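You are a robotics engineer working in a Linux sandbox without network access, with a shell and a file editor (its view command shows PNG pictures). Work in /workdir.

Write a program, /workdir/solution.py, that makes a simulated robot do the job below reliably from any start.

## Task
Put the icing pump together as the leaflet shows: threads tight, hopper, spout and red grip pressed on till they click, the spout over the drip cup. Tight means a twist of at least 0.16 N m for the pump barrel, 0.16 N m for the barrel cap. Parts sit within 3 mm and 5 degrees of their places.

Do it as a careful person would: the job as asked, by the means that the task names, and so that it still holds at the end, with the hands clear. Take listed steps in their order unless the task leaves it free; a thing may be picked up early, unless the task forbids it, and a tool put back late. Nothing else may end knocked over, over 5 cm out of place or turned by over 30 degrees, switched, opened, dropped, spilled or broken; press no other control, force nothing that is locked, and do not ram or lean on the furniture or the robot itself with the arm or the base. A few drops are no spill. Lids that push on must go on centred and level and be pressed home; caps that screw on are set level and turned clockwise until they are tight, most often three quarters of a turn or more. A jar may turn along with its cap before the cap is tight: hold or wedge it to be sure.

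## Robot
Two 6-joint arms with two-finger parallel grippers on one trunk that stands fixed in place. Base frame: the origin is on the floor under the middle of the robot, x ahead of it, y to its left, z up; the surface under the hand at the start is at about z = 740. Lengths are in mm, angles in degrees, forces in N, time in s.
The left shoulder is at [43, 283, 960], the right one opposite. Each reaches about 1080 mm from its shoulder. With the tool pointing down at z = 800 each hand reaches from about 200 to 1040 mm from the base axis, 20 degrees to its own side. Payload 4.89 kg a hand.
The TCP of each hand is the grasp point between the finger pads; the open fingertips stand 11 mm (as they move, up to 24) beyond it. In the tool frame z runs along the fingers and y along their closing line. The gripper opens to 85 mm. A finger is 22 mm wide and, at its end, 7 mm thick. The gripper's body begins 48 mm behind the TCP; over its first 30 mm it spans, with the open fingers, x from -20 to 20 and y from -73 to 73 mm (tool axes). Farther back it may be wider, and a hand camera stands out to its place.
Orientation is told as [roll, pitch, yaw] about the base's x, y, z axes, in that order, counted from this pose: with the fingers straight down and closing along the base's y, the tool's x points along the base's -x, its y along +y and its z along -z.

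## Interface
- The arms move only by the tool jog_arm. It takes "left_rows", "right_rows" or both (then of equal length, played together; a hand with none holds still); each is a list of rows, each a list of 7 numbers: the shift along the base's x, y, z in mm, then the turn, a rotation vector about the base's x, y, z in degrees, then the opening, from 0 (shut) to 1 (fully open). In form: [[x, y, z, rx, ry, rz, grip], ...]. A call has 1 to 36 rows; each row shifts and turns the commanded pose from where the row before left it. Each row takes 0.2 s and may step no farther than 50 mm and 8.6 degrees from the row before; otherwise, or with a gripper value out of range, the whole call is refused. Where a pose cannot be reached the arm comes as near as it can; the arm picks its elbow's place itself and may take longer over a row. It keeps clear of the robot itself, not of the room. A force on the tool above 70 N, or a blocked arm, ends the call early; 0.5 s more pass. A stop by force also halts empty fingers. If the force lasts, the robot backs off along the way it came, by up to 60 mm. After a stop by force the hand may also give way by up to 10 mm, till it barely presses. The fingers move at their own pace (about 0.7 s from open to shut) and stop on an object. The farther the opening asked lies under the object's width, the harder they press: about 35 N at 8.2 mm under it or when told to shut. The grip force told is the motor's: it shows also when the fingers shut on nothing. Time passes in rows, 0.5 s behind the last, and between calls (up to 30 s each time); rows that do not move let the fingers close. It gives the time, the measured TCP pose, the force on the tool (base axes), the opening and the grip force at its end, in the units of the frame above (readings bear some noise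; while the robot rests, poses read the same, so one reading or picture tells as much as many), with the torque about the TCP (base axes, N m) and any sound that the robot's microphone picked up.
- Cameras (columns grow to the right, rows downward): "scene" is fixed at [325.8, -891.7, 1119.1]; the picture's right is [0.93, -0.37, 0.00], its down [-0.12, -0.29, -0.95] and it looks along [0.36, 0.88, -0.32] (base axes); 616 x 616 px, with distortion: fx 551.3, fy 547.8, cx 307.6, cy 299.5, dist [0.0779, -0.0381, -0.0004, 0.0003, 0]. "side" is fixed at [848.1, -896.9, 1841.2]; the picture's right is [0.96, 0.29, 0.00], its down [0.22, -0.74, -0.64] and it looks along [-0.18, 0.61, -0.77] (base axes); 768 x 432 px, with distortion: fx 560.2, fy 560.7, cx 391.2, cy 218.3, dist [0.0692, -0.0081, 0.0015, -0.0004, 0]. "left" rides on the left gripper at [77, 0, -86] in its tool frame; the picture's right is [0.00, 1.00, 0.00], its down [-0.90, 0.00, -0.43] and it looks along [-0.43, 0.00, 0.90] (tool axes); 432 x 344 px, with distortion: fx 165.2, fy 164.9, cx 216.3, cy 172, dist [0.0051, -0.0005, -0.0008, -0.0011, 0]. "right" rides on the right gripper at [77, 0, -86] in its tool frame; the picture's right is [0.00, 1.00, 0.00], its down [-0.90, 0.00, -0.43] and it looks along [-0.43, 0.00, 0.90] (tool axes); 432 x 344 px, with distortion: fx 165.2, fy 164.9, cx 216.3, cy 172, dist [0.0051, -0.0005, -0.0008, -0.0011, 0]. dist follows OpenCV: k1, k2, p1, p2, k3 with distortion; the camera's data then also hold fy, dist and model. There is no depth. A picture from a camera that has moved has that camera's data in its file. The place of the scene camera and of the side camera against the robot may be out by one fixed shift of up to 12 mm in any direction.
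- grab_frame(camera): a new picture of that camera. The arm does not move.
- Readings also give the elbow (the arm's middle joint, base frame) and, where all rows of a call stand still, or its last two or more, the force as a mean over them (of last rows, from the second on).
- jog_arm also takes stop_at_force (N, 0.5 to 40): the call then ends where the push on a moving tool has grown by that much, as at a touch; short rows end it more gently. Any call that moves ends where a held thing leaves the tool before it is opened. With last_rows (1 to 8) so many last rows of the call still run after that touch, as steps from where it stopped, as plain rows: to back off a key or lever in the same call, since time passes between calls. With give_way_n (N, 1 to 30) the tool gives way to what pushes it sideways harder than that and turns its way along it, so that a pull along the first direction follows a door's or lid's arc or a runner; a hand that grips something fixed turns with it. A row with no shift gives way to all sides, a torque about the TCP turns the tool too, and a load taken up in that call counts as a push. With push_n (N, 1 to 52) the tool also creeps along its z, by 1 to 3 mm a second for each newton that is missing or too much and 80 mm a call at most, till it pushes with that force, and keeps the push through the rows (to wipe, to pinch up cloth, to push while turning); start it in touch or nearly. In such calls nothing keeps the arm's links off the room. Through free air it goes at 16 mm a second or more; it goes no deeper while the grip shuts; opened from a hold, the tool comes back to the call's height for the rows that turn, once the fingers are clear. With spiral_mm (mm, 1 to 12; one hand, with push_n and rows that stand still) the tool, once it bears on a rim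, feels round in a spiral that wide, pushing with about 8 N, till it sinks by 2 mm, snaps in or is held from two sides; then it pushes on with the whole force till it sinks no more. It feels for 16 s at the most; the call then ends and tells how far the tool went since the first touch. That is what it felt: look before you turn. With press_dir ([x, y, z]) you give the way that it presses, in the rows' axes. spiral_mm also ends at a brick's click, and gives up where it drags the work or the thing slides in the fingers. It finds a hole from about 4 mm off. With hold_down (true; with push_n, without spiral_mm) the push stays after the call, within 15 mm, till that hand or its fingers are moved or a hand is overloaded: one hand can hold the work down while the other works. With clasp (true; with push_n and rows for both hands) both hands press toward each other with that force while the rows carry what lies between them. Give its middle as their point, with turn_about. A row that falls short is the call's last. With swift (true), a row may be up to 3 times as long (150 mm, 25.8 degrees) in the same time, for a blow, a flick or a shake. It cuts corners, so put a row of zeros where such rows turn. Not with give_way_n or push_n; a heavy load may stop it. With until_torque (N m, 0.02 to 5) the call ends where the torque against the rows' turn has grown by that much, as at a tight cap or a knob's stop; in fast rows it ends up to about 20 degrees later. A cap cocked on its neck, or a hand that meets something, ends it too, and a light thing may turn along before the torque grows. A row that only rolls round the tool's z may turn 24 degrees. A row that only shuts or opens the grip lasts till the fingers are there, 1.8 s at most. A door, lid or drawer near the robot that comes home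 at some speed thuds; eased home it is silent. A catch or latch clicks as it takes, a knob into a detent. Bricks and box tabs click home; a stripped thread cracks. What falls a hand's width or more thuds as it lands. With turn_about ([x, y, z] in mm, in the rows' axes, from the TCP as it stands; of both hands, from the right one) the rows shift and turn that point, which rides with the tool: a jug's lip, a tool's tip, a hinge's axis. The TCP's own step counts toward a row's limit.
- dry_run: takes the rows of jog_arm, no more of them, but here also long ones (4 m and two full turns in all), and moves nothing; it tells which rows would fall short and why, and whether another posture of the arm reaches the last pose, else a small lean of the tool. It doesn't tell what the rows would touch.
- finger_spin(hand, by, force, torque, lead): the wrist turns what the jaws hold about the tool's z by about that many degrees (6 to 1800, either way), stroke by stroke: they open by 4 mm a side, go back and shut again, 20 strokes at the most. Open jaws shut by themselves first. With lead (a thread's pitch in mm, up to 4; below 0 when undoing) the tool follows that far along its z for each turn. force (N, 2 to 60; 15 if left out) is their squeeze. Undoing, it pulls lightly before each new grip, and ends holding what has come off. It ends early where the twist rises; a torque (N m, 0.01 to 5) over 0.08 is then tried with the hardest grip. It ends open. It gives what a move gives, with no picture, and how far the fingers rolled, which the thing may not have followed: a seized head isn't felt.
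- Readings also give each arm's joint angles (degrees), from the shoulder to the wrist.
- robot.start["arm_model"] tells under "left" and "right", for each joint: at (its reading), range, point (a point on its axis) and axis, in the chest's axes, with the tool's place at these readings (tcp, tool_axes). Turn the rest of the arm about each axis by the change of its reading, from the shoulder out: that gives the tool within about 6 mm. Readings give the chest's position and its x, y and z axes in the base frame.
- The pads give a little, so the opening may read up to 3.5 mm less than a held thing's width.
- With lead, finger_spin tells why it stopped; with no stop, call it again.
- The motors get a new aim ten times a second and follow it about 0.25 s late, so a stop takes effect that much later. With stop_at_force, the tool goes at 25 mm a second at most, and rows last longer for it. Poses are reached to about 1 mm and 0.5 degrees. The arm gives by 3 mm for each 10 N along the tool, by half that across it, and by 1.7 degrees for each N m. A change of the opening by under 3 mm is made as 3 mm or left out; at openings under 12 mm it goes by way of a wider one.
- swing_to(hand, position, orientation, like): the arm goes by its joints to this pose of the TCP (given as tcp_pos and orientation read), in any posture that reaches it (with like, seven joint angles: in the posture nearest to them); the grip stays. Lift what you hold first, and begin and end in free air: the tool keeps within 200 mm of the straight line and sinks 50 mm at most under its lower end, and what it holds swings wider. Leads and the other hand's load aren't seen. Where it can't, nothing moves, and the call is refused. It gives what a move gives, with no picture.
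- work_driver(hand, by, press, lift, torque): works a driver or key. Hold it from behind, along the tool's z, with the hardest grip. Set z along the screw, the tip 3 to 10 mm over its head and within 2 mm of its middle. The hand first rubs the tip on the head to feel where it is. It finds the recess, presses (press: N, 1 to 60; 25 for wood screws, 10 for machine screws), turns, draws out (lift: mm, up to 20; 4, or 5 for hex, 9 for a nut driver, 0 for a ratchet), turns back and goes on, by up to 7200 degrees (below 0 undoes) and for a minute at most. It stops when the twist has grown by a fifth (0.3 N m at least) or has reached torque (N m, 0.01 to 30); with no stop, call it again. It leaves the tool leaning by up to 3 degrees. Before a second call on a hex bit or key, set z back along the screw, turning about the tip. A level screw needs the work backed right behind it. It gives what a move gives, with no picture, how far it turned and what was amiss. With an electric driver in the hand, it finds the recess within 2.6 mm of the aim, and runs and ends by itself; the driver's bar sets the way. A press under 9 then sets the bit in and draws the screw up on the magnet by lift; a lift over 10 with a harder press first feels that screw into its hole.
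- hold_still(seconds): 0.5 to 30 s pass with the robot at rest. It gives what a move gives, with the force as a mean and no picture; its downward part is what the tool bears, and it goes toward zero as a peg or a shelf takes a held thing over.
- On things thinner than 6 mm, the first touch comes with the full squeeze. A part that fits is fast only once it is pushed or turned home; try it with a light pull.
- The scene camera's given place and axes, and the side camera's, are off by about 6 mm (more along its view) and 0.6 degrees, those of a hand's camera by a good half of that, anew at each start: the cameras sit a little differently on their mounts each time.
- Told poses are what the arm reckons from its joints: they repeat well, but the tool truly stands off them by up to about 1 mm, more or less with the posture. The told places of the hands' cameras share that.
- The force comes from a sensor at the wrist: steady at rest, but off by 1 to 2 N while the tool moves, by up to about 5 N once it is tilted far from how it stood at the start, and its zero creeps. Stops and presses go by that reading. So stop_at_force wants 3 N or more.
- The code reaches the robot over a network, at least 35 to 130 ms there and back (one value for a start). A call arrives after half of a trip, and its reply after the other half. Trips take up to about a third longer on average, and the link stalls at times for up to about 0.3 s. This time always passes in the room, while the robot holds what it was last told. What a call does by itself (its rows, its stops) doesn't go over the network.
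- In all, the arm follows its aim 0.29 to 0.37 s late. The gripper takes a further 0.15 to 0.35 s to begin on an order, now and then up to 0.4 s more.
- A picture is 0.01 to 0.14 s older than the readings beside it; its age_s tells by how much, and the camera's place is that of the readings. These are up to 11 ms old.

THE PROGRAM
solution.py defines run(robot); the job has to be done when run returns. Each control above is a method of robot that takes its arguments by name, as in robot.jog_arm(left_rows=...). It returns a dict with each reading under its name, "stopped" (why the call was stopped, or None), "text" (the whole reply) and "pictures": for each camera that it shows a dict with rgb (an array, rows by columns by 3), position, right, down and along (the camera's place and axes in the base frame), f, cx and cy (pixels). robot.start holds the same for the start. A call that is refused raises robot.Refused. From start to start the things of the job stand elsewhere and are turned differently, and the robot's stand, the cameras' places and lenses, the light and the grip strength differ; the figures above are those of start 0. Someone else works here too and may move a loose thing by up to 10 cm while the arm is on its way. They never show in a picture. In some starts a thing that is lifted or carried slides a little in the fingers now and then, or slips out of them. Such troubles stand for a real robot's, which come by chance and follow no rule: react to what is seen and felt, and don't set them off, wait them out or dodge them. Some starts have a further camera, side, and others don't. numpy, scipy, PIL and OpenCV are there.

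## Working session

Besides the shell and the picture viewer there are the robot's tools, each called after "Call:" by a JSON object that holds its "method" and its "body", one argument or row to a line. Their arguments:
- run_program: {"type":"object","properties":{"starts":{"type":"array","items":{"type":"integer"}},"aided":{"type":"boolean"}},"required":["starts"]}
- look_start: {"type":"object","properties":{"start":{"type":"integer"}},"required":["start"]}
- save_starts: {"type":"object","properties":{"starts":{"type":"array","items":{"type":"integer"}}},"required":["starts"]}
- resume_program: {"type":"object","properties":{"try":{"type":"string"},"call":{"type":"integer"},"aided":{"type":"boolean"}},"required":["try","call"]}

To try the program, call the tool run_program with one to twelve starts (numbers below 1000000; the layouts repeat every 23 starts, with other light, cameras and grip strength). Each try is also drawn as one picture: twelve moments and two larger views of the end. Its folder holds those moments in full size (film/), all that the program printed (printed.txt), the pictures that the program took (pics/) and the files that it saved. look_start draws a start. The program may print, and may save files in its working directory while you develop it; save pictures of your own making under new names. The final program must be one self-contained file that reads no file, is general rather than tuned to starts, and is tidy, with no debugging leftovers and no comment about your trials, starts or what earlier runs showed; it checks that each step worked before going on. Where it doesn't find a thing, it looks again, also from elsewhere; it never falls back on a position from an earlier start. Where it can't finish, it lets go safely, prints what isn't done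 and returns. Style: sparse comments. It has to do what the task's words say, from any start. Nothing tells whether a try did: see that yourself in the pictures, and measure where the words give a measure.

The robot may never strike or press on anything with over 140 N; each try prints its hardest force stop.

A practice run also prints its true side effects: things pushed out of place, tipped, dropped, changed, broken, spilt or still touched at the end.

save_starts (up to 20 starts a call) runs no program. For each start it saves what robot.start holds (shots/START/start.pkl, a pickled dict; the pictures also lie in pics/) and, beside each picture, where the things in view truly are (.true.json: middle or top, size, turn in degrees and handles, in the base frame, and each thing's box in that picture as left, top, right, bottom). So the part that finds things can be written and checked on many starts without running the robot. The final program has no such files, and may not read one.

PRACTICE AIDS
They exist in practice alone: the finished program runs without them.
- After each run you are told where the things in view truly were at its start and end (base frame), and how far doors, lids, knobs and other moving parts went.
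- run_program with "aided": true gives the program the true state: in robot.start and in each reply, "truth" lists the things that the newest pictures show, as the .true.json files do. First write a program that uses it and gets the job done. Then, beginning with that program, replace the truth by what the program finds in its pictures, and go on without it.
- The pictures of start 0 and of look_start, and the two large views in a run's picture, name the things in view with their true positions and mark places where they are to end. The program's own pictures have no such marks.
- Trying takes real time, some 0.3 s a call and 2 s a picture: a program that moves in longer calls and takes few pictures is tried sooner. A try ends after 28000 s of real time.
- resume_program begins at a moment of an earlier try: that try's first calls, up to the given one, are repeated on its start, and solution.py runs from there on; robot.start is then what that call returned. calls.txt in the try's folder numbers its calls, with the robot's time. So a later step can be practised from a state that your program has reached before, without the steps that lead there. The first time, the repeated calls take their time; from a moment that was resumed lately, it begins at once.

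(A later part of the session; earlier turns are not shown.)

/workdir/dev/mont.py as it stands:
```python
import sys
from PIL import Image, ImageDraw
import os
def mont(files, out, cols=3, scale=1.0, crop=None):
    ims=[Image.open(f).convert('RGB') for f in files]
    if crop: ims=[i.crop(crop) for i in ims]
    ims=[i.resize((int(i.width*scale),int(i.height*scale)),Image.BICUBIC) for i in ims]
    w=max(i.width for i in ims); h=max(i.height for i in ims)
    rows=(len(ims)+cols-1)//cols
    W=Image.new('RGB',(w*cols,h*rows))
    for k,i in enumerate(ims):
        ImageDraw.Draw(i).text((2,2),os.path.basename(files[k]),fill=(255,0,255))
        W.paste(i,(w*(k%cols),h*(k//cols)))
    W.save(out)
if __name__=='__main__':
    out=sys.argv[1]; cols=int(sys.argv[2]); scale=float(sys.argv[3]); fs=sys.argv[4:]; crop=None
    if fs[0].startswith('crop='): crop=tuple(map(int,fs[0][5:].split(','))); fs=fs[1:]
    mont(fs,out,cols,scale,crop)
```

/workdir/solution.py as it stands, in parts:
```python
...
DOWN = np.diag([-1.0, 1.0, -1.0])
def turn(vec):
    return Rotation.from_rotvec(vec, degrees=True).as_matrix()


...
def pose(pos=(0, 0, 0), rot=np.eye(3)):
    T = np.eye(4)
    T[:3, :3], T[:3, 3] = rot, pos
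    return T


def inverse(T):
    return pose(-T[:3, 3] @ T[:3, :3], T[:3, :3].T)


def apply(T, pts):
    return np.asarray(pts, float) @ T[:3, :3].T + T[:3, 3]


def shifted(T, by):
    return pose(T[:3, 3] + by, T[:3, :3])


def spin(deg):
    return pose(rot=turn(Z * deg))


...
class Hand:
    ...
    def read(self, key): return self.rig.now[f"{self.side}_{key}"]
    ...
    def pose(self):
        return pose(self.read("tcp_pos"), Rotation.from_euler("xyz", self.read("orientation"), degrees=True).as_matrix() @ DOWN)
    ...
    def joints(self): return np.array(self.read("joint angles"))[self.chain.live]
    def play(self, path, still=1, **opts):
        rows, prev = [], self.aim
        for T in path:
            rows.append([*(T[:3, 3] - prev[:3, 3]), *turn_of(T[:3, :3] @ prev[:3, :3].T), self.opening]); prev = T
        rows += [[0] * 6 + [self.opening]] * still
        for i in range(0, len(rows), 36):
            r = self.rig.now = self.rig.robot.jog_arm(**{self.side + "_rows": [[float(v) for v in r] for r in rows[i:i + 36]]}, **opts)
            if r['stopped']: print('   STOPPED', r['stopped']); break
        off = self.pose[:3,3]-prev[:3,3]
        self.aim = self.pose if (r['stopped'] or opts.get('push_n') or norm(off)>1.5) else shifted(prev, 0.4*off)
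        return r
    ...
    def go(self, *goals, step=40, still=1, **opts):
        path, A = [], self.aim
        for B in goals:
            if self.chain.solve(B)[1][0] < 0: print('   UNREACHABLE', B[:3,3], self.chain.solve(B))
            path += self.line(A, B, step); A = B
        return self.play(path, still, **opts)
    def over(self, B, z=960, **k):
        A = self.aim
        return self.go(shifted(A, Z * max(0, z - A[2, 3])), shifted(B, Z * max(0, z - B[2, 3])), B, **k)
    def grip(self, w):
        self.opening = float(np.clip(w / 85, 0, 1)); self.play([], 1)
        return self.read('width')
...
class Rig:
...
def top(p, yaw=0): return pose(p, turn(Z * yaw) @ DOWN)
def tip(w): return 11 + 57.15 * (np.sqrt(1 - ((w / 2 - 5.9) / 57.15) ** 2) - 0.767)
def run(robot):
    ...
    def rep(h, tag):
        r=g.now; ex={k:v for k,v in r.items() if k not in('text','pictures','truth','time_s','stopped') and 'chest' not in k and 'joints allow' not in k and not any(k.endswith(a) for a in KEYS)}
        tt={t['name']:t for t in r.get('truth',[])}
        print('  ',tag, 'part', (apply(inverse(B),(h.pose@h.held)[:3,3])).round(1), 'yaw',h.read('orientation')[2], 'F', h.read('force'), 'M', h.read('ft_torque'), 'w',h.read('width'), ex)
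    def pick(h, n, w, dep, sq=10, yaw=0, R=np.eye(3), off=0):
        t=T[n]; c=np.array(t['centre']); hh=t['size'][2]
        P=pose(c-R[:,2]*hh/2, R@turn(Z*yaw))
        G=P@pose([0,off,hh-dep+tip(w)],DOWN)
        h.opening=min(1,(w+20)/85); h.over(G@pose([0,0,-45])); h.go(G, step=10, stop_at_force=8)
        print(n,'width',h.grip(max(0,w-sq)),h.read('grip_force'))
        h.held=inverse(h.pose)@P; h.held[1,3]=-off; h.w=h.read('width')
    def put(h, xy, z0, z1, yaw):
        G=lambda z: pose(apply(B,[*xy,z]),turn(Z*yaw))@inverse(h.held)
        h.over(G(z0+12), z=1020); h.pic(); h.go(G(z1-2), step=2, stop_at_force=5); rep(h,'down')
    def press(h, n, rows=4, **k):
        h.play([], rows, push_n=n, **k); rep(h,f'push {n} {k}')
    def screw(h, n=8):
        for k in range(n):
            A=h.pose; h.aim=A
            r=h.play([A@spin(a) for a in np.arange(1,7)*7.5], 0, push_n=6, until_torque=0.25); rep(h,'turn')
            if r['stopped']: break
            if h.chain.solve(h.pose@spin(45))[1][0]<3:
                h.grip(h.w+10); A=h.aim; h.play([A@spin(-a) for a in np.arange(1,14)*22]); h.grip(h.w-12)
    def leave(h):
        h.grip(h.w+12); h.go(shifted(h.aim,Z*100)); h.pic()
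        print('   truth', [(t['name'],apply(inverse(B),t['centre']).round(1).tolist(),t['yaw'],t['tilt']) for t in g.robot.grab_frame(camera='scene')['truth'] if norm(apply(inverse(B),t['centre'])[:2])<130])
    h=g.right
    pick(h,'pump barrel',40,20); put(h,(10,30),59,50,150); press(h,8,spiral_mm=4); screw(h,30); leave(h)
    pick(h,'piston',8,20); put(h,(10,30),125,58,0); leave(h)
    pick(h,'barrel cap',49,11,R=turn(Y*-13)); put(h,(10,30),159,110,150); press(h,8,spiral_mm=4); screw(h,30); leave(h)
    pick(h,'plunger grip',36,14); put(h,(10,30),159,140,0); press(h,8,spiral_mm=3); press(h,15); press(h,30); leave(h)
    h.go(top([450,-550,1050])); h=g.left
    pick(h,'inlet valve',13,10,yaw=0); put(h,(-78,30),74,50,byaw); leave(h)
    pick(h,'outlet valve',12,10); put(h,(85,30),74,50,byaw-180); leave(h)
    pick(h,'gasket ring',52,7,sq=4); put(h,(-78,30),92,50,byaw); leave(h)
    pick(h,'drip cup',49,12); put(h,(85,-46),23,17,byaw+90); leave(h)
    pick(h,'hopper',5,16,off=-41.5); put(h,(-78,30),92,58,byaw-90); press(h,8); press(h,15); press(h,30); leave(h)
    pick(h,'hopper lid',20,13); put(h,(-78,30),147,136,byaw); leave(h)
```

Call:
{"method": "run_program", "body": {
  "starts": [40],
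  "aided": true
}}

```text
start 40: the program ran to its end; ended at 341 s after 171 calls; force stops 0; side effects: none; picture: runs/010_start40/film.png
truly, at the start (base frame, mm): pump base middle [602.0, 25.0, 777.0], turned 46.0 degrees; inlet valve middle [569.0, 444.0, 769.0], turned 175.0 degrees; outlet valve middle [619.0, 223.0, 769.0], turned -142.0 degrees; gasket ring middle [641.0, 366.0, 754.0], turned 99.0 degrees; hopper lid middle [490.0, 363.0, 755.0], turned 178.0 degrees; drip cup middle [686.0, 218.0, 765.0], turned 169.0 degrees; piston middle [672.0, -284.0, 800.0], turned -166.0 degrees; stroke collar middle [518.0, -331.0, 751.0], turned 85.0 degrees; hopper middle [720.0, 458.0, 794.0], turned 96.0 degrees; pump barrel middle [765.0, -212.0, 787.0], turned -88.0 degrees; barrel cap middle [513.0, -189.0, 753.0], turned -54.0 degrees; plunger grip middle [554.0, -420.0, 765.0], turned -10.0 degrees; spout middle [819.0, -307.0, 757.0], turned -149.0 degrees; hopper board middle [677.0, 336.0, 751.0], turned -92.0 degrees; barrel board middle [677.0, -291.0, 756.0], turned -88.0 degrees; pump leaflet middle [935.0, 30.0, 873.0], turned -90.0 degrees
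truly, at the end (base frame, mm): pump base middle [602.0, 25.0, 777.0], turned 46.0 degrees; inlet valve middle [526.0, -10.0, 809.0], turned -140.0 degrees; outlet valve middle [639.0, 107.0, 809.0], turned 85.0 degrees; gasket ring middle [526.0, -11.0, 794.0], turned 146.0 degrees; hopper lid middle [527.0, -10.0, 895.0], turned -136.0 degrees; drip cup middle [694.0, 55.0, 773.0], turned -55.0 degrees; piston middle [588.0, 53.0, 850.0], turned -165.0 degrees; stroke collar middle [518.0, -331.0, 751.0], turned 85.0 degrees; hopper middle [527.0, -11.0, 843.0], turned 52.0 degrees; pump barrel middle [587.0, 53.0, 831.0], turned -2.0 degrees; barrel cap middle [587.0, 53.0, 872.0], turned 171.0 degrees; plunger grip middle [588.0, 53.0, 903.0], turned -11.0 degrees; spout middle [819.0, -307.0, 757.0], turned -149.0 degrees; barrel board middle [677.0, -291.0, 756.0], turned -88.0 degrees; pump leaflet middle [935.0, 30.0, 873.0], turned -90.0 degrees
84.7, 30.3, 69.0], 85.0, 0), ('gasket ring', [-78.7, 29.7, 54.0], 146.0, 0), ('drip cup', [85.5, -45.3, 33.0], -55.0, 0), ('piston', [10.4, 29.5, 110.0], -165.0, 0), ('pump barrel', [9.7, 30.2, 91.0], -2.0, 0), ('barrel cap', [9.7, 30.2, 132.0], 171.0, 0), ('plunger grip', [10.4, 29.5, 163.0], -11.0, 0)]
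hopper width 4.8 37.5
   STOPPED stopped in row 26 (left hand): the force on the tool changed by as much as was asked; the commanded pose now lies on the row's line, as far along as the tool got
   down part [-78.1  29.8  60.5] yaw -43.7 F [-0.2, 1.0, 1.2] M [-0.11, 0.0, 0.05] w 4.8 {'stopped in row 26 (left hand)': "the force on the tool changed by as much as was asked; the commanded pose now lies on the row's line, as far along as the tool got"}
   push 8 {} part [-78.1  29.6  60.2] yaw -43.7 F [-1.7, 1.3, 6.6] M [-0.05, -0.02, 0.1] w 4.8 {}
   push 15 {} part [-79.   29.3  59.5] yaw -43.7 F [-3.5, -0.2, 14.3] M [0.03, 0.01, 0.12] w 4.8 {}
   push 30 {} part [-79.5  27.6  58.1] yaw -43.7 F [-6.1, -1.4, 27.3] M [0.03, -0.07, 0.13] w 4.8 {}
   truth [('pump base', [0.0, 0.0, 37.0], 46.0, 0), ('inlet valve', [-78.0, 30.4, 69.0], -140.0, 0), ('outlet valve', [84.7, 30.3, 69.0], 85.0, 0), ('gasket ring', [-78.7, 29.7, 54.0], 146.0, 0), ('drip cup', [85.5, -45.3, 33.0], -55.0, 0), ('piston', [10.4, 29.5, 110.0], -165.0, 0), ('hopper', [-78.0, 28.9, 103.0], 52.0, 0), ('pump barrel', [9.7, 30.2, 91.0], -2.0, 0), ('barrel cap', [9.7, 30.2, 132.0], 171.0, 0), ('plunger grip', [10.4, 29.5, 163.0], -11.0, 0)]
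hopper lid width 19.6 33.2
   STOPPED stopped in row 13 (left hand): the force on the tool changed by as much as was asked; the commanded pose now lies on the row's line, as far along as the tool got
   down part [-77.9  29.7 139.8] yaw 45.8 F [0.0, 0.6, 0.3] M [-0.11, -0.03, 0.02] w 19.6 {'stopped in row 13 (left hand)': "the force on the tool changed by as much as was asked; the commanded pose now lies on the row's line, as far along as the tool got"}
   truth [('pump base', [0.0, 0.0, 37.0], 46.0, 0), ('inlet valve', [-78.0, 30.4, 69.0], -140.0, 0), ('outlet valve', [84.7, 30.3, 69.0], 85.0, 0), ('gasket ring', [-78.7, 29.7, 54.0], 146.0, 0), ('hopper lid', [-77.3, 29.6, 155.0], -136.0, 0), ('drip cup', [85.5, -45.3, 33.0], -55.0, 0), ('piston', [10.4, 29.5, 110.0], -165.0, 0), ('hopper', [-78.0, 28.9, 103.0], 52.0, 0), ('pump barrel', [9.7, 30.2, 91.0], -2.0, 0), ('barrel cap', [9.7, 30.2, 132.0], 171.0, 0), ('plunger grip', [10.4, 29.5, 163.0], -11.0, 0)]
```

```bash
cd /workdir; grep -v "truth\|STOPPED" runs/010_start40/printed.txt | sed -E "s/the force on the tool changed by as much as was asked[^\"']*/FORCE/; s/; the commanded pose[^\"']*//" | cut -c1-420 | head -60; ls runs/010_start40/film
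```

```text
pump barrel width 40.0 36.2
   down part [10.1 30.7 56.2] yaw 149.9 F [1.7, 3.4, 0.2] M [0.06, -0.02, 0.0] w 40.0 {'stopped in row 10 (right hand)': "FORCE's line, as far along as the tool got"}
   push 8 {'spiral_mm': 4} part [10.1 30.6 56.1] yaw 149.9 F [-0.1, -0.9, 1.1] M [0.08, 0.0, 0.05] w 40.0 {'the right tool went since the first touch': [0.0, 0.1, -0.1], 'stopped in row 4 (right hand)': 'it sank and bears again, or is held from two sides'}
   turn part [10.3 30.5 55.9] yaw 104.9 F [-1.1, -0.9, 4.9] M [0.05, -0.03, 0.04] w 40.0 {}
   turn part [10.4 30.1 55.4] yaw 59.9 F [-1.8, -0.7, 4.0] M [0.0, -0.15, 0.03] w 40.0 {}
   turn part [10.2 30.  55.2] yaw 15.0 F [-1.2, -0.6, 5.8] M [-0.08, 0.02, 0.06] w 40.0 {}
   turn part [10.1 29.7 54.9] yaw -30.0 F [-1.9, -0.5, 6.7] M [-0.04, -0.05, 0.03] w 40.0 {}
   turn part [ 9.8 29.9 54.8] yaw -75.2 F [-1.6, -0.9, 4.4] M [0.04, -0.06, 0.06] w 40.0 {}
   turn part [ 9.6 30.3 54.5] yaw -119.9 F [-1.0, -1.6, 6.5] M [0.14, 0.27, 0.05] w 40.0 {}
   turn part [ 9.7 30.4 54.4] yaw -144.1 F [-4.9, 0.1, 6.5] M [-0.13, -0.14, 0.03] w 40.0 {'right hand out of reach, approached as far as the arm can': 'row 4 (row 4: joint 6 at its end (1 is at the shoulder); short by 0.0 mm and 5.0 degrees)'}
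   turn part [ 9.7 30.4 54.4] yaw -144.1 F [-4.6, 0.0, 6.6] M [-0.13, -0.07, 0.03] w 40.0 {'right hand out of reach, approached as far as the arm can': 'row 1 (row 1: joint 6 at its end (1 is at the shoulder); short by 0.0 mm and 8.0 degrees)'}
   turn part [ 9.7 30.4 54.4] yaw -144.1 F [-4.6, 0.1, 6.5] M [-0.12, -0.08, 0.03] w 40.0 {'right hand out of reach, approached as far as the arm can': 'row 1 (row 1: joint 6 at its end (1 is at the shoulder); short by 0.0 mm and 8.0 degrees)'}
   turn part [ 9.7 30.4 54.4] yaw -144.1 F [-4.5, -0.4, 6.6] M [-0.06, -0.06, 0.03] w 40.0 {'right hand out of reach, approached as far as the arm can': 'row 1 (row 1: joint 6 at its end (1 is at the shoulder); short by 0.0 mm and 8.0 degrees)'}
   turn part [ 9.7 30.4 54.4] yaw -144.1 F [-4.4, -0.5, 6.5] M [-0.05, -0.05, 0.01] w 40.0 {'right hand out of reach, approached as far as the arm can': 'row 1 (row 1: joint 6 at its end (1 is at the shoulder); short by 0.0 mm and 8.0 degrees)'}
   turn part [ 9.7 30.4 54.3] yaw -144.1 F [-4.3, -0.3, 6.4] M [-0.07, -0.03, 0.02] w 40.0 {'right hand out of reach, approached as far as the arm can': 'row 1 (row 1: joint 6 at its end (1 is at the shoulder); short by 0.0 mm and 8.0 degrees)'}
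   turn part [ 9.7 30.6 54.3] yaw -144.1 F [-4.4, -0.1, 6.1] M [-0.1, -0.06, 0.01] w 40.0 {'right hand out of reach, approached as far as the arm can': 'row 1 (row 1: joint 6 at its end (1 is at the shoulder); short by 0.0 mm and 8.0 degrees)'}
   turn part [ 9.7 30.6 54.3] yaw -144.1 F [-4.7, -0.2, 6.6] M [-0.07, -0.1, 0.02] w 40.0 {'right hand out of reach, approached as far as the arm can': 'row 1 (row 1: joint 6 at its end (1 is at the shoulder); short by 0.0 mm and 8.0 degrees)'}
   turn part [ 9.7 30.6 54.3] yaw -144.1 F [-4.7, -0.2, 6.2] M [-0.07, -0.08, 0.0] w 40.0 {'right hand out of reach, approached as far as the arm can': 'row 1 (row 1: joint 6 at its end (1 is at the shoulder); short by 0.0 mm and 8.0 degrees)'}
   turn part [ 9.7 30.6 54.3] yaw -144.1 F [-4.3, -0.2, 6.5] M [-0.07, -0.04, 0.0] w 40.0 {'right hand out of reach, approached as far as the arm can': 'row 1 (row 1: joint 6 at its end (1 is at the shoulder); short by 0.0 mm and 8.0 degrees)'}
   turn part [ 9.7 30.6 54.3] yaw -144.2 F [-4.5, -0.2, 6.2] M [-0.06, -0.06, 0.0] w 40.0 {'right hand out of reach, approached as far as the arm can': 'row 1 (row 1: joint 6 at its end (1 is at the shoulder); short by 0.0 mm and 8.0 degrees)'}
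   turn part [ 9.7 30.6 54.3] yaw -144.2 F [-4.7, -0.3, 6.2] M [-0.05, -0.08, 0.0] w 40.0 {'right hand out of reach, approached as far as the arm can': 'row 1 (row 1: joint 6 at its end (1 is at the shoulder); short by 0.0 mm and 8.0 degrees)'}
   turn part [ 9.7 30.6 54.3] yaw -144.2 F [-4.4, -0.2, 6.0] M [-0.07, -0.03, -0.01] w 40.0 {'right hand out of reach, approached as far as the arm can': 'row 1 (row 1: joint 6 at its end (1 is at the shoulder); short by 0.0 mm and 8.0 degrees)'}
   turn part [ 9.7 30.6 54.3] yaw -144.2 F [-4.2, 0.0, 5.9] M [-0.08, -0.02, -0.01] w 40.0 {'right hand out of reach, approached as far as the arm can': 'row 1 (row 1: joint 6 at its end (1 is at the shoulder); short by 0.0 mm and 8.0 degrees)'}
   turn part [ 9.7 30.7 54.2] yaw -144.2 F [-4.3, -0.4, 6.0] M [-0.03, -0.02, 0.0] w 40.0 {'right hand out of reach, approached as far as the arm can': 'row 1 (row 1: joint 6 at its end (1 is at the shoulder); short by 0.0 mm and 8.0 degrees)'}
   turn part [ 9.7 30.7 54.2] yaw -144.2 F [-4.2, -0.5, 6.0] M [0.0, -0.01, -0.02] w 40.0 {'right hand out of reach, approached as far as the arm can': 'row 1 (row 1: joint 6 at its end (1 is at the shoulder); short by 0.0 mm and 8.0 degrees)'}
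   turn part [ 9.7 30.7 54.2] yaw -144.2 F [-4.4, -0.3, 6.0] M [-0.04, -0.03, -0.03] w 40.0 {'right hand out of reach, approached as far as the arm can': 'row 1 (row 1: joint 6 at its end (1 is at the shoulder); short by 0.0 mm and 8.0 degrees)'}
   turn part [ 9.7 30.7 54.2] yaw -144.2 F [-4.6, -0.4, 6.1] M [-0.02, -0.08, -0.01] w 40.0 {'right hand out of reach, approached as far as the arm can': 'row 1 (row 1: joint 6 at its end (1 is at the shoulder); short by 0.0 mm and 8.0 degrees)'}
   turn part [ 9.7 30.7 54.2] yaw -144.2 F [-4.5, -0.2, 6.1] M [-0.04, -0.04, -0.01] w 40.0 {'right hand out of reach, approached as far as the arm can': 'row 1 (row 1: joint 6 at its end (1 is at the shoulder); short by 0.0 mm and 8.0 degrees)'}
   turn part [ 9.7 30.7 54.2] yaw -144.2 F [-4.3, -0.1, 5.7] M [-0.07, -0.01, -0.02] w 40.0 {'right hand out of reach, approached as far as the arm can': 'row 1 (row 1: joint 6 at its end (1 is at the shoulder); short by 0.0 mm and 8.0 degrees)'}
   turn part [ 9.7 30.7 54.2] yaw -144.2 F [-4.2, -0.1, 6.0] M [-0.06, -0.02, -0.02] w 40.0 {'right hand out of reach, approached as far as the arm can': 'row 1 (row 1: joint 6 at its end (1 is at the shoulder); short by 0.0 mm and 8.0 degrees)'}
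   turn part [ 9.7 30.7 54.2] yaw -144.2 F [-4.1, -0.1, 6.2] M [-0.06, -0.01, -0.03] w 40.0 {'right hand out of reach, approached as far as the arm can': 'row 1 (row 1: joint 6 at its end (1 is at the shoulder); short by 0.0 mm and 8.0 degrees)'}
   turn part [ 9.7 30.7 54.2] yaw -144.2 F [-4.4, -0.3, 5.9] M [-0.05, -0.04, -0.03] w 40.0 {'right hand out of reach, approached as far as the arm can': 'row 1 (row 1: joint 6 at its end (1 is at the shoulder); short by 0.0 mm and 8.0 degrees)'}
   turn part [ 9.7 30.7 54.2] yaw -144.2 F [-4.1, 0.0, 5.9] M [-0.08, 0.0, -0.04] w 40.0 {'right hand out of reach, approached as far as the arm can': 'row 1 (row 1: joint 6 at its end (1 is at the shoulder); short by 0.0 mm and 8.0 degrees)'}
   UNREACHABLE [587.2  53.3 972. ] (array([[ 30.94142874,  31.19507281,  74.97744988, 105.95015311,
         89.81008281, 175.14860857]]), array([-0.14860857]))
   UNREACHABLE [588.3  52.2 969.1] (array([[ 31.06527204,  31.46852204,  74.94931802, 106.05428592,
         90.52372723, 175.27236255]]), array([-0.27236255]))
piston width 8.1 40.0
   down part [10.3 30.5 60.4] yaw -1.2 F [0.2, 0.9, 0.4] M [-0.09, -0.01, 0.01] w 8.1 {'stopped in row 5 (right hand)': "FORCE's line, as far along as the tool got"}
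barrel cap width 49.6 38.4
   down part [ 10.1  29.9 125.8] yaw 149.5 F [-0.4, -0.5, 0.3] M [-0.04, 0.02, 0.0] w 49.2 {'stopped in row 25 (right hand)': "FORCE's line, as far along as the tool got"}
   push 8 {'spiral_mm': 4} part [ 10.1  30.5 124.4] yaw 147.6 F [0.7, -0.8, 0.3] M [0.14, -0.05, 0.03] w 48.8 {'the right tool went since the first touch': [-1.0, 0.3, -1.2], 'stopped in row 4 (right hand)': 'it sank and bears again, or is held from two sides'}
   turn part [ 10.4  30.3 124.1] yaw 102.9 F [-1.4, -1.0, 6.1] M [-0.07, -0.2, 0.04] w 48.5 {}
   turn part [ 10.4  30.2 123.9] yaw 57.6 F [0.9, -0.9, 6.1] M [-0.3, -0.31, 0.03] w 48.5 {}
   turn part [ 10.3  29.6 123.6] yaw 12.8 F [0.9, 0.3, 5.1] M [-0.49, -0.35, 0.01] w 48.5 {}
   turn part [ 10.2  30.1 123. ] yaw -32.5 F [2.2, -1.7, 5.2] M [-0.69, 0.24, 0.03] w 48.5 {}
   turn part [ 10.2  30.2 122.6] yaw -77.4 F [-1.0, -1.8, 7.3] M [-0.37, 0.46, 0.04] w 48.5 {}
   turn part [ 10.4  30.2 122.4] yaw -122.3 F [-0.5, -0.5, 6.9] M [-0.05, 0.37, 0.04] w 48.5 {}
   turn part [ 10.5  30.  122.2] yaw -143.8 F [-3.5, 0.4, 7.0] M [-0.14, 0.12, 0.02] w 48.5 {'right hand out of reach, approached as far as the arm can': 'row 3 (row 3: joint 6 at its end (1 is at the shoulder); short by 0.0 mm and 0.0 degrees)'}
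   turn part [ 10.4  30.  122.2] yaw -143.8 F [-3.6, 0.8, 6.7] M [-0.18, 0.09, 0.02] w 48.5 {'right hand out of reach, approached as far as the arm can': 'row 1 (row 1: joint 6 at its end (1 is at the shoulder); short by 0.0 mm and 7.0 degrees)'}
   turn part [ 10.5  30.  122.2] yaw -143.8 F [-3.8, 0.9, 6.9] M [-0.15, 0.02, 0.03] w 48.5 {'right hand out of reach, approached as far as the arm can': 'row 1 (row 1: joint 6 at its end (1 is at the shoulder); short by 0.0 mm and 7.0 degrees)'}
   turn part [ 10.6  30.1 122.2] yaw -143.8 F [-3.5, 0.5, 6.2] M [-0.01, 0.04, 0.04] w 48.5 {'right hand out of reach, approached as far as the arm can': 'row 1 (row 1: joint 6 at its end (1 is at the shoulder); short by 0.0 mm and 7.0 degrees)'}
   turn part [ 10.6  30.1 122.2] yaw -143.9 F [-3.3, 0.8, 6.0] M [-0.01, 0.05, 0.0] w 48.5 {'right hand out of reach, approached as far as the arm can': 'row 1 (row 1: joint 6 at its end (1 is at the shoulder); short by 0.0 mm and 7.0 degrees)'}
   turn part [ 10.6  30.1 122.2] yaw -143.9 F [-3.4, 0.7, 6.4] M [-0.01, 0.01, -0.03] w 48.5 {'right hand out of reach, approached as far as the arm can': 'row 1 (row 1: joint 6 at its end (1 is at the shoulder); short by 0.0 mm and 7.0 degrees)'}
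   turn part [ 10.7  30.  122.2] yaw -143.9 F [-3.1, 0.9, 6.2] M [-0.03, 0.05, -0.03] w 48.5 {'right hand out of reach, approached as far as the arm can': 'row 1 (row 1: joint 6 at its end (1 is at the shoulder); short by 0.0 mm and 7.0 degrees)'}
   turn part [ 10.7  30.  122.2] yaw -143.9 F [-3.7, 0.6, 6.3] M [0.01, -0.04, -0.02] w 48.5 {'right hand out of reach, approached as far as the arm can': 'row 1 (row 1: joint 6 at its end (1 is at the shoulder); short by 0.0 mm and 7.0 degrees)'}
   turn part [ 10.7  30.  122.2] yaw -143.9 F [-3.2, 0.6, 6.3] M [0.0, 0.04, -0.02] w 48.5 {'right hand out of reach, approached as far as the arm can': 'row 1 (row 1: joint 6 at its end (1 is at the shoulder); short by 0.0 mm and 7.0 degrees)'}
   turn part [ 10.7  30.  122.2] yaw -143.9 F [-3.5, 1.2, 6.3] M [-0.07, -0.01, -0.03] w 48.5 {'right hand out of reach, approached as far as the arm can': 'row 1 (row 1: joint 6 at its end (1 is at the shoulder); short by 0.0 mm and 7.0 degrees)'}
   turn part [ 10.7  30.  122.2] yaw -143.9 F [-3.5, 0.9, 6.4] M [-0.03, -0.02, -0.03] w 48.5 {'right hand out of reach, approached as far as the arm can': 'row 1 (row 1: joint 6 at its end (1 is at the shoulder); short by 0.0 mm and 7.0 degrees)'}
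   turn part [ 10.7  30.  122.2] yaw -143.9 F [-3.0, 0.7, 6.6] M [0.01, 0.05, -0.01] w 48.5 {'right hand out of reach, approached as far as the arm can': 'row 1 (row 1: joint 6 at its end (1 is at the shoulder); short by 0.0 mm and 7.0 degrees)'}
00_0s.png
01_31s.png
02_53s.png
03_64s.png
04_92s.png
05_124s.png
06_155s.png
07_194s.png
08_223s.png
09_261s.png
10_313s.png
11_341s.png
```

```bash
cd /workdir; grep -v "truth\|STOPPED\|turn part\|UNREACH\|^     " runs/010_start40/printed.txt | sed -E "s/'stopped in row[^:]*: \"the force on the tool changed by as much as was asked[^\"]*\"/FORCE/" | cut -c1-260 | tail -n +9 | head -14; grep -ci "click\|sound" runs/010_start40/printed.txt; python3 dev/mont.py tmp/a.png 4 1.0 crop=66,20,366,280 $(ls runs/010_start40/pics/*{right,left}.png | grep -v 000_ | sort | head -20 | sed -n '1p;3p;5p;6p;7p;9p;11p;13p;15p;17p;18p;19p')
```

```text
plunger grip width 35.1 34.0
   down part [ 10.1  30.4 149.4] yaw -1.1 F [-0.1, 1.1, 0.6] M [-0.13, -0.01, 0.01] w 35.1 {FORCE}
   push 8 {'spiral_mm': 3} part [  8.5  30.6 149.4] yaw -1.1 F [0.5, 1.8, 0.6] M [0.03, -0.06, -0.01] w 35.1 {'the right tool went since the first touch': [-2.0, -1.6, 0.4], 'stopped in row 4 (right hand)': 'it sank and bears again, or is held from two sides; 
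   push 15 {} part [  9.5  30.1 149.1] yaw -1.1 F [-0.6, 1.6, 13.7] M [0.0, -0.07, -0.02] w 35.1 {}
   push 30 {} part [ 10.4  29.5 147.6] yaw -1.2 F [-0.6, 0.5, 28.7] M [-0.07, -0.04, 0.0] w 35.1 {'heard': 'snap'}
inlet valve width 12.9 32.1
   down part [-78.   30.3  50. ] yaw 45.9 F [0.2, 0.3, 0.6] M [-0.05, -0.02, 0.01] w 12.9 {FORCE}
outlet valve width 11.8 31.3
   down part [84.6 29.4 50.1] yaw -134.0 F [-0.7, 0.4, 4.6] M [0.0, 0.05, 0.0] w 11.8 {}
gasket ring width 51.1 10.1
   down part [-79.1  29.8  49.5] yaw 45.8 F [0.0, 0.1, 1.6] M [-0.04, 0.0, -0.01] w 51.1 {}
drip cup width 48.5 34.5
   down part [ 85.5 -45.2  18.2] yaw 136.1 F [0.3, 0.3, 0.7] M [-0.04, 0.03, 0.02] w 48.5 {FORCE}
hopper width 4.8 37.5
0
```

View /workdir/tmp/a.png

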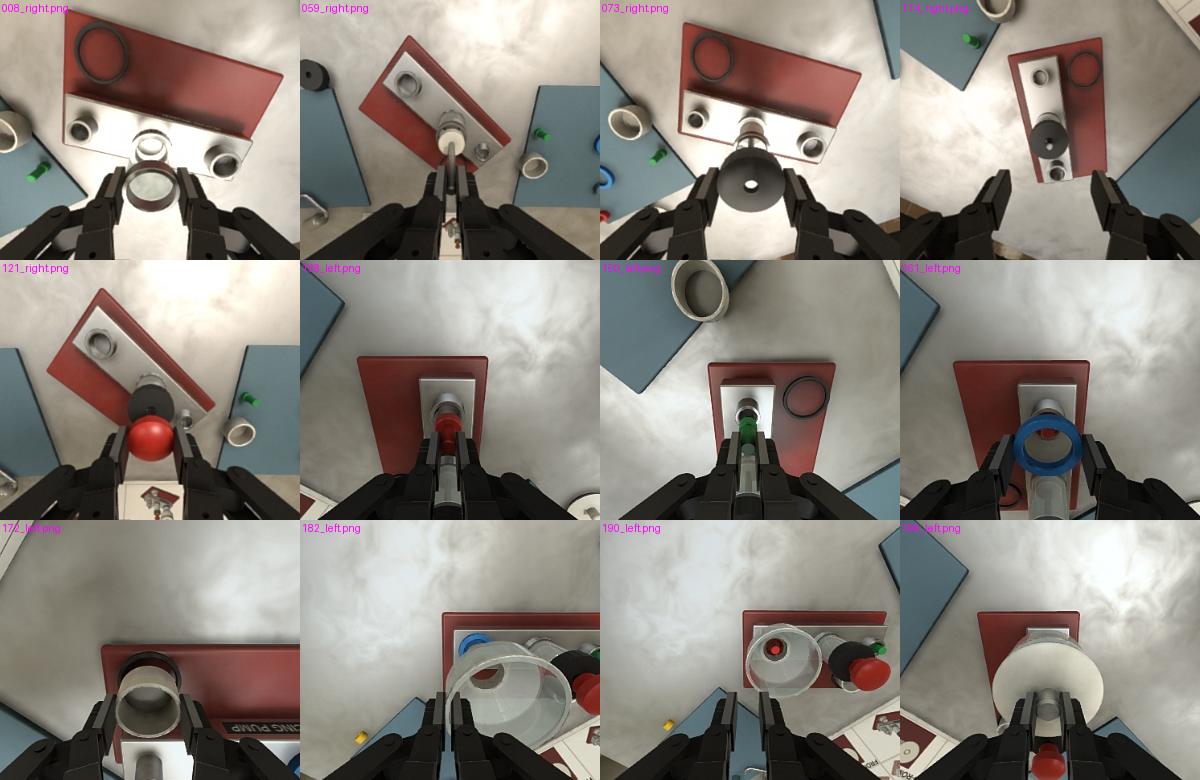

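```bash
cd /workdir
python3 - <<'EOF'
s=open('solution.py').read()
a=s.index("    def screw"); b=s.index("    def leave")
s=s[:a]+'''    def screw(h, n=8):
        tot=0
        for lim in (0.2,0.3,0.5,0.8):
          for k in range(n):
            if h.joints[5]>110:
                h.grip(h.w+10); A=h.aim; h.play([A@spin(-a) for a in np.arange(1,13)*22]); h.grip(h.w-12)
            A=h.pose; h.aim=A; q0=h.joints[5]; m=int((170-q0)/5)
            r=h.play([A@spin(a) for a in np.arange(1,min(m,36)+1)*5], 0, push_n=6, until_torque=lim); tot+=h.joints[5]-q0; rep(h,'turn %.0f lim %.1f'%(tot,lim))
            if r['stopped']: break
          for k in range(4):
            A=h.aim; h.play([A@spin(2)],2); tot+=2; rep(h,'step')
          break
        h.grip(h.w+10); rep(h,'open')
'''+s[b:]
a=s.index("    h=g.right\n")
s=s[:a]+'''    h=g.right
    def poke(h, xy, z, w, yaw, forces):
        h.grip(w); h.held=pose([0,0,tip(w)],DOWN)
        G=lambda z: pose(apply(B,[*xy,z]),turn(Z*yaw))@inverse(h.held)
        h.over(G(z+10), z=1000); h.go(G(z-5),step=2,stop_at_force=4); rep(h,'touch')
        for f in forces: press(h,f,6)
        h.go(G(z+10)); h.go(G(z-5),step=2,stop_at_force=4); rep(h,'touch'); h.go(shifted(h.aim,Z*60))
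    if T['spout']['tilt']<3:
        t=T['spout']; t['centre']=np.array(t['centre'])+turn(Z*t['yaw'])@[0,32.5,0]
        pick(h,'spout',36,50,yaw=t['yaw']-90); put(h,(85,30),74,48,byaw-90); press(h,10); press(h,20); press(h,30); press(h,40); leave(h)
        poke(h,(85,15),128,0,byaw,(20,40))
        return
    pick(h,'pump barrel',40,20); put(h,(10,30),59,50,150); screw(h,12); leave(h)
    pick(h,'piston',8,20); put(h,(10,30),125,58,0); leave(h)
    pick(h,'barrel cap',49,11,R=turn(Y*-13)); put(h,(10,30),159,110,150); screw(h,12); leave(h)
    h.go(top([450,-550,1050])); h=g.left
    pick(h,'gasket ring',52,7,sq=4); put(h,(-78,30),92,50,byaw); leave(h)
    pick(h,'hopper',5,16,off=-41.5); put(h,(-78,30),92,58,byaw-90); leave(h)
    poke(h,(-78,30),148,76,byaw,(10,20,30,40,50))
'''
s=s.replace("if not any","if not any").replace("and 'joints allow' not in k","and 'joints allow' not in k and 'stopped in' not in k").replace("print('   STOPPED', r['stopped'])","print('   STOPPED', r['stopped'][:90])")
s=s.replace("        print('   truth'","        if 0: print('   truth'")
open('solution.py','w').write(s)
EOF
```

```text
(no output)
```

Call:
{"method": "run_program", "body": {
  "starts": [40,45],
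  "aided": true
}}

```text
start 40: the program ran to its end; ended at 298 s after 103 calls; force stops 0; side effects: none; picture: runs/011_start40/film.png
truly, at the start (base frame, mm): pump base middle [602.0, 25.0, 777.0], turned 46.0 degrees; inlet valve middle [569.0, 444.0, 769.0], turned 175.0 degrees; outlet valve middle [619.0, 223.0, 769.0], turned -142.0 degrees; gasket ring middle [641.0, 366.0, 754.0], turned 99.0 degrees; hopper lid middle [490.0, 363.0, 755.0], turned 178.0 degrees; drip cup middle [686.0, 218.0, 765.0], turned 169.0 degrees; piston middle [672.0, -284.0, 800.0], turned -166.0 degrees; stroke collar middle [518.0, -331.0, 751.0], turned 85.0 degrees; hopper middle [720.0, 458.0, 794.0], turned 96.0 degrees; pump barrel middle [765.0, -212.0, 787.0], turned -88.0 degrees; barrel cap middle [513.0, -189.0, 753.0], turned -54.0 degrees; plunger grip middle [554.0, -420.0, 765.0], turned -10.0 degrees; spout middle [819.0, -307.0, 757.0], turned -149.0 degrees; hopper board middle [677.0, 336.0, 751.0], turned -92.0 degrees; barrel board middle [677.0, -291.0, 756.0], turned -88.0 degrees; pump leaflet middle [935.0, 30.0, 873.0], turned -90.0 degrees
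truly, at the end (base frame, mm): pump base middle [602.0, 25.0, 777.0], turned 46.0 degrees; inlet valve middle [569.0, 444.0, 769.0], turned 175.0 degrees; outlet valve middle [619.0, 223.0, 769.0], turned -142.0 degrees; gasket ring middle [526.0, -10.0, 794.0], turned 146.0 degrees; hopper lid middle [490.0, 363.0, 755.0], turned 178.0 degrees; drip cup middle [686.0, 218.0, 765.0], turned 169.0 degrees; piston middle [588.0, 53.0, 850.0], turned -165.0 degrees; stroke collar middle [518.0, -331.0, 751.0], turned 85.0 degrees; hopper middle [526.0, -10.0, 843.0], turned 51.0 degrees; pump barrel middle [587.0, 53.0, 828.0], turned 62.0 degrees; barrel cap middle [587.0, 53.0, 863.0], turned 100.0 degrees; plunger grip middle [554.0, -420.0, 765.0], turned -10.0 degrees; spout middle [819.0, -307.0, 757.0], turned -149.0 degrees; barrel board middle [677.0, -291.0, 756.0], turned -88.0 degrees; pump leaflet middle [935.0, 30.0, 873.0], turned -90.0 degrees; hopper board middle [677.0, 336.0, 751.0], turned -92.0 degrees
, 4.3] M [0.38, 0.24, 0.03] w 48.5 {}
   turn 549 lim 0.2 part [ 11.3  30.4 114.9] yaw -136.0 F [-0.5, 1.1, 5.5] M [-0.02, -0.3, 0.05] w 48.5 {}
   turn 729 lim 0.2 part [ 10.2  30.8 110.2] yaw -52.1 F [-4.6, -1.7, 6.6] M [0.04, 0.03, 0.0] w 49.2 {}
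   turn 814 lim 0.2 part [ 10.9  30.4 109.4] yaw -137.2 F [-1.9, -1.3, 5.6] M [-0.07, -0.01, 0.04] w 48.8 {}
   turn 994 lim 0.2 part [ 10.3  31.1 105.8] yaw -53.2 F [-3.6, -0.2, 3.9] M [-0.06, 0.01, 0.05] w 49.6 {}
   STOPPED stopped in row 16 (right hand): the torque grew by the amount asked; the commanded pose is
   turn 1069 lim 0.2 part [ 10.8  30.3 105.4] yaw -127.2 F [-0.8, 0.5, 0.2] M [-0.12, -0.09, -0.27] w 49.6 {}
   step part [ 10.7  30.4 105.4] yaw -128.2 F [-0.1, 0.2, -0.3] M [-0.02, -0.05, 0.27] w 49.6 {}
   step part [ 10.8  30.2 105.4] yaw -130.3 F [-0.3, 0.1, -0.2] M [-0.18, -0.28, 0.26] w 49.6 {}
   step part [ 10.8  30.1 105.4] yaw -132.5 F [-0.2, 0.4, -0.2] M [-0.19, -0.26, 0.23] w 49.6 {}
   step part [ 10.8  30.1 105.4] yaw -134.1 F [-0.2, 1.0, -0.1] M [-0.39, -0.19, 0.27] w 49.6 {}
   open part [ 10.9  30.3 105.4] yaw -134.6 F [0.2, 0.3, -0.2] M [-0.03, 0.02, -0.01] w 59.6 {}
gasket ring width 51.1 10.1
   down part [-78.3  29.8  49.4] yaw 46.0 F [0.2, 0.6, 0.7] M [-0.1, 0.03, 0.02] w 51.1 {}
hopper width 4.8 36.7
   STOPPED stopped in row 26 (left hand): the force on the tool changed by as much as was asked; the 
   down part [-78.9  29.8  60.3] yaw -43.9 F [-0.2, 0.2, 0.5] M [-0.01, 0.0, 0.03] w 4.8 {}
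   STOPPED stopped in row 7 (left hand): the force on the tool changed by as much as was asked; the c
   touch part [-77.6  30.1 147.9] yaw 46.0 F [0.0, -0.1, 0.9] M [0.01, 0.04, 0.02] w 75.8 {}
   push 10 {} part [-77.7  29.7 147. ] yaw 46.0 F [-1.3, 1.5, 10.9] M [0.05, 0.17, 0.02] w 77.3 {}
   push 20 {} part [-77.7  29.8 146.3] yaw 46.0 F [-1.4, 1.9, 19.8] M [0.08, 0.18, 0.01] w 78.4 {}
   push 30 {} part [-77.4  29.8 144.5] yaw 46.0 F [-2.5, 3.5, 30.1] M [0.26, 0.47, 0.01] w 80.3 {'heard': 'snap'}
   push 40 {} part [-77.5  29.6 143.9] yaw 46.0 F [-3.7, 3.8, 39.4] M [0.41, 0.59, -0.01] w 82.1 {}
   push 50 {} part [-77.6  29.6 142.5] yaw 46.0 F [-5.5, 5.4, 49.5] M [0.48, 0.74, 0.01] w 84.0 {}
   STOPPED stopped in row 2 (left hand): the held thing left the tool; the commanded pose is now the 
   STOPPED stopped in row 3 (left hand): the force on the tool changed by as much as was asked; the c
   touch part [-77.4  28.7 146.7] yaw 45.9 F [1.3, 0.2, 0.6] M [-0.09, 0.09, 0.01] w 75.8 {}

start 45: the program ran to its end; ended at 50 s after 22 calls; force stops 0; side effects: none; picture: runs/011_start45/film.png
truly, at the start (base frame, mm): pump base middle [553.0, 25.0, 777.0], turned -155.0 degrees; inlet valve middle [860.0, 308.0, 750.0], turned 141.0 degrees; outlet valve middle [700.0, 306.0, 769.0], turned 170.0 degrees; gasket ring middle [630.0, 299.0, 754.0], turned 176.0 degrees; hopper lid middle [491.0, 385.0, 760.0], turned -3.0 degrees; drip cup middle [708.0, 251.0, 765.0], turned 170.0 degrees; piston middle [600.0, -276.0, 800.0], turned 57.0 degrees; stroke collar middle [514.0, -320.0, 747.0], turned 30.0 degrees; hopper middle [739.0, 431.0, 794.0], turned 111.0 degrees; pump barrel middle [827.0, -234.0, 767.0], turned -58.0 degrees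; barrel cap middle [668.0, -438.0, 748.0], turned 71.0 degrees; plunger grip middle [577.0, -396.0, 765.0], turned -19.0 degrees; spout middle [813.0, -345.0, 789.0], turned 46.0 degrees; hopper board middle [669.0, 327.0, 751.0], turned -87.0 degrees; barrel board middle [675.0, -280.0, 756.0], turned -90.0 degrees; pump leaflet middle [935.0, 30.0, 873.0], turned -90.0 degrees
truly, at the end (base frame, mm): pump base middle [553.0, 25.0, 777.0], turned -155.0 degrees; inlet valve middle [860.0, 308.0, 750.0], turned 141.0 degrees; outlet valve middle [700.0, 306.0, 769.0], turned 170.0 degrees; gasket ring middle [630.0, 299.0, 754.0], turned 176.0 degrees; hopper lid middle [491.0, 385.0, 760.0], turned -3.0 degrees; drip cup middle [708.0, 251.0, 765.0], turned 170.0 degrees; piston middle [600.0, -276.0, 800.0], turned 57.0 degrees; stroke collar middle [514.0, -320.0, 747.0], turned 30.0 degrees; hopper middle [739.0, 431.0, 794.0], turned 111.0 degrees; pump barrel middle [826.0, -235.0, 767.0], turned -85.0 degrees; barrel cap middle [668.0, -438.0, 748.0], turned 71.0 degrees; plunger grip middle [577.0, -396.0, 765.0], turned -19.0 degrees; spout middle [475.0, -9.0, 830.0], turned -155.0 degrees; barrel board middle [675.0, -280.0, 756.0], turned -90.0 degrees; hopper board middle [669.0, 327.0, 751.0], turned -87.0 degrees
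spout width 36.0 33.0
   STOPPED stopped in row 22 (right hand): the force on the tool changed by as much as was asked; the
   down part [85.3 29.2 51.1] yaw 114.9 F [0.6, 0.0, -1.6] M [-0.04, 0.06, 0.01] w 36.0 {}
   push 10 {} part [84.9 29.1 50.9] yaw 114.9 F [-1.1, -0.9, 7.3] M [-0.11, 0.12, 0.0] w 36.0 {}
   push 20 {} part [84.5 29.2 50. ] yaw 114.9 F [-1.9, -0.8, 16.7] M [-0.02, 0.12, 0.0] w 36.0 {}
   push 30 {} part [85.  29.2 41.4] yaw 114.9 F [-4.1, -2.6, 17.1] M [-0.09, 0.14, -0.01] w 36.0 {'heard': 'snap'}
   push 40 {} part [85.3 28.9 26.2] yaw 114.8 F [-4.9, -2.9, 17.4] M [-0.04, 0.14, -0.02] w 36.0 {}
   UNREACHABLE [ 482.30311203  -24.51716905 1000.        ] (array([[  29.73185164,   12.75584379,   96.98917809,  109.7473939 ,
          90.00516829, -175.26798927]]), array([-0.26798927]))
   UNREACHABLE [482.30311203 -24.51716905 902.01058475] (array([[  29.73185164,   18.82445322,  104.99517183,  123.82199707,
          90.00516829, -175.26798927]]), array([-0.26798927]))
   UNREACHABLE [482.30311203 -24.51716905 887.01058475] (array([[  29.73185164,   20.02503107,  105.94003037,  125.96743347,
          90.00516829, -175.26798927]]), array([-0.26798927]))
   STOPPED stopped in row 8 (right hand): the force on the tool changed by as much as was asked; the 
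   touch part [ 85.2  15.7 126.6] yaw -155.2 F [0.3, -0.2, 1.4] M [0.02, 0.03, 0.0] w 0.0 {}
   push 20 {} part [ 85.2  15.7 126.4] yaw -155.2 F [-3.4, -2.7, 19.7] M [-0.08, 0.13, 0.0] w 0.0 {}
   push 40 {} part [ 85.1  15.6 126.3] yaw -155.2 F [-7.7, -5.8, 40.6] M [-0.16, 0.21, 0.0] w 0.0 {}
   UNREACHABLE [482.30311203 -24.51716905 902.01058475] (array([[  29.73185164,   18.82445322,  104.99517183,  123.82199707,
          90.00516829, -175.26798927]]), array([-0.26798927]))
   UNREACHABLE [482.30311203 -24.51716905 887.01058475] (array([[  29.73185164,   20.02503107,  105.94003037,  125.96743347,
          90.00516829, -175.26798927]]), array([-0.26798927]))
   STOPPED stopped in row 3 (right hand): the force on the tool changed by as much as was asked; the 
   touch part [ 85.1  15.6 126.6] yaw -155.2 F [0.0, -0.2, 1.4] M [-0.03, 0.0, 0.0] w 0.0 {}
```

```bash
cd /workdir; grep -v "STOPPED.*force on" runs/011_start40/printed.txt | cut -c1-200 | head -32
```

```text
pump barrel width 40.0 36.2
   down part [10.1 30.9 56.2] yaw 150.2 F [0.2, 0.0, 0.7] M [0.11, 0.01, 0.01] w 40.0 {}
   turn 180 lim 0.2 part [10.3 30.2 55.1] yaw -29.7 F [0.7, 2.0, 5.8] M [0.03, 0.08, 0.05] w 40.0 {}
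   turn 285 lim 0.2 part [10.2 30.1 54.6] yaw -135.1 F [0.3, 3.0, 3.3] M [-0.08, -0.01, 0.05] w 40.0 {}
   turn 465 lim 0.2 part [10.8 30.2 50.8] yaw -50.7 F [1.5, 3.5, 5.8] M [-0.27, 0.23, 0.02] w 39.6 {}
   turn 550 lim 0.2 part [11.4 29.9 50.3] yaw -136.0 F [0.0, 2.5, 5.4] M [0.02, -0.16, 0.05] w 39.6 {}
   turn 731 lim 0.2 part [10.3 29.6 46.2] yaw -52.0 F [-0.4, 3.5, 8.5] M [-0.32, 0.15, 0.05] w 38.5 {}
   turn 815 lim 0.2 part [10.4 29.7 45.7] yaw -136.8 F [0.2, 2.3, 5.6] M [0.11, 0.23, 0.04] w 38.5 {}
   turn 995 lim 0.2 part [10.4 29.9 41.6] yaw -53.0 F [-0.8, 4.7, 6.5] M [-0.25, 0.29, 0.03] w 39.2 {}
   STOPPED stopped in row 16 (right hand): the torque grew by the amount asked; the commanded pose is
   turn 1070 lim 0.2 part [ 9.8 30.1 41.1] yaw -127.2 F [-0.4, -0.6, 0.6] M [-0.06, 0.05, -0.14] w 39.2 {}
   step part [ 9.8 30.  41.2] yaw -128.1 F [0.2, 0.5, -0.3] M [-0.1, 0.0, 0.28] w 39.2 {}
   step part [ 9.8 30.  41.2] yaw -130.2 F [0.0, 0.4, -0.1] M [-0.07, 0.01, 0.3] w 39.2 {}
   step part [ 9.8 30.  41.1] yaw -132.2 F [0.2, 0.2, 0.1] M [-0.02, 0.01, 0.29] w 39.2 {}
   step part [ 9.7 30.  41.1] yaw -134.4 F [-0.6, 1.0, 0.1] M [-0.14, -0.1, 0.29] w 39.2 {}
   open part [ 9.7 30.  41.1] yaw -134.9 F [-0.6, 0.8, 0.1] M [-0.09, -0.08, -0.01] w 50.3 {}
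piston width 8.1 40.0
   down part [10.9 30.2 60.3] yaw 1.0 F [0.3, 0.2, -0.2] M [0.01, 0.0, 0.01] w 8.1 {}
barrel cap width 49.6 38.0
   down part [ 10.3  30.  121.1] yaw 149.8 F [0.4, -0.5, 0.5] M [0.13, 0.05, 0.01] w 49.6 {}
   turn 180 lim 0.2 part [ 10.   30.7 120. ] yaw -30.2 F [-5.0, 1.3, 7.1] M [-0.24, 0.28, 0.04] w 49.6 {}
   turn 285 lim 0.2 part [ 10.7  30.3 119.2] yaw -135.0 F [-2.9, 0.7, 4.7] M [0.11, 0.37, 0.03] w 49.6 {}
   turn 465 lim 0.2 part [ 10.2  31.5 115.5] yaw -51.1 F [-3.3, 2.0, 4.3] M [0.38, 0.24, 0.03] w 48.5 {}
   turn 549 lim 0.2 part [ 11.3  30.4 114.9] yaw -136.0 F [-0.5, 1.1, 5.5] M [-0.02, -0.3, 0.05] w 48.5 {}
   turn 729 lim 0.2 part [ 10.2  30.8 110.2] yaw -52.1 F [-4.6, -1.7, 6.6] M [0.04, 0.03, 0.0] w 49.2 {}
   turn 814 lim 0.2 part [ 10.9  30.4 109.4] yaw -137.2 F [-1.9, -1.3, 5.6] M [-0.07, -0.01, 0.04] w 48.8 {}
   turn 994 lim 0.2 part [ 10.3  31.1 105.8] yaw -53.2 F [-3.6, -0.2, 3.9] M [-0.06, 0.01, 0.05] w 49.6 {}
   STOPPED stopped in row 16 (right hand): the torque grew by the amount asked; the commanded pose is
   turn 1069 lim 0.2 part [ 10.8  30.3 105.4] yaw -127.2 F [-0.8, 0.5, 0.2] M [-0.12, -0.09, -0.27] w 49.6 {}
   step part [ 10.7  30.4 105.4] yaw -128.2 F [-0.1, 0.2, -0.3] M [-0.02, -0.05, 0.27] w 49.6 {}
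   step part [ 10.8  30.2 105.4] yaw -130.3 F [-0.3, 0.1, -0.2] M [-0.18, -0.28, 0.26] w 49.6 {}
   step part [ 10.8  30.1 105.4] yaw -132.5 F [-0.2, 0.4, -0.2] M [-0.19, -0.26, 0.23] w 49.6 {}
```

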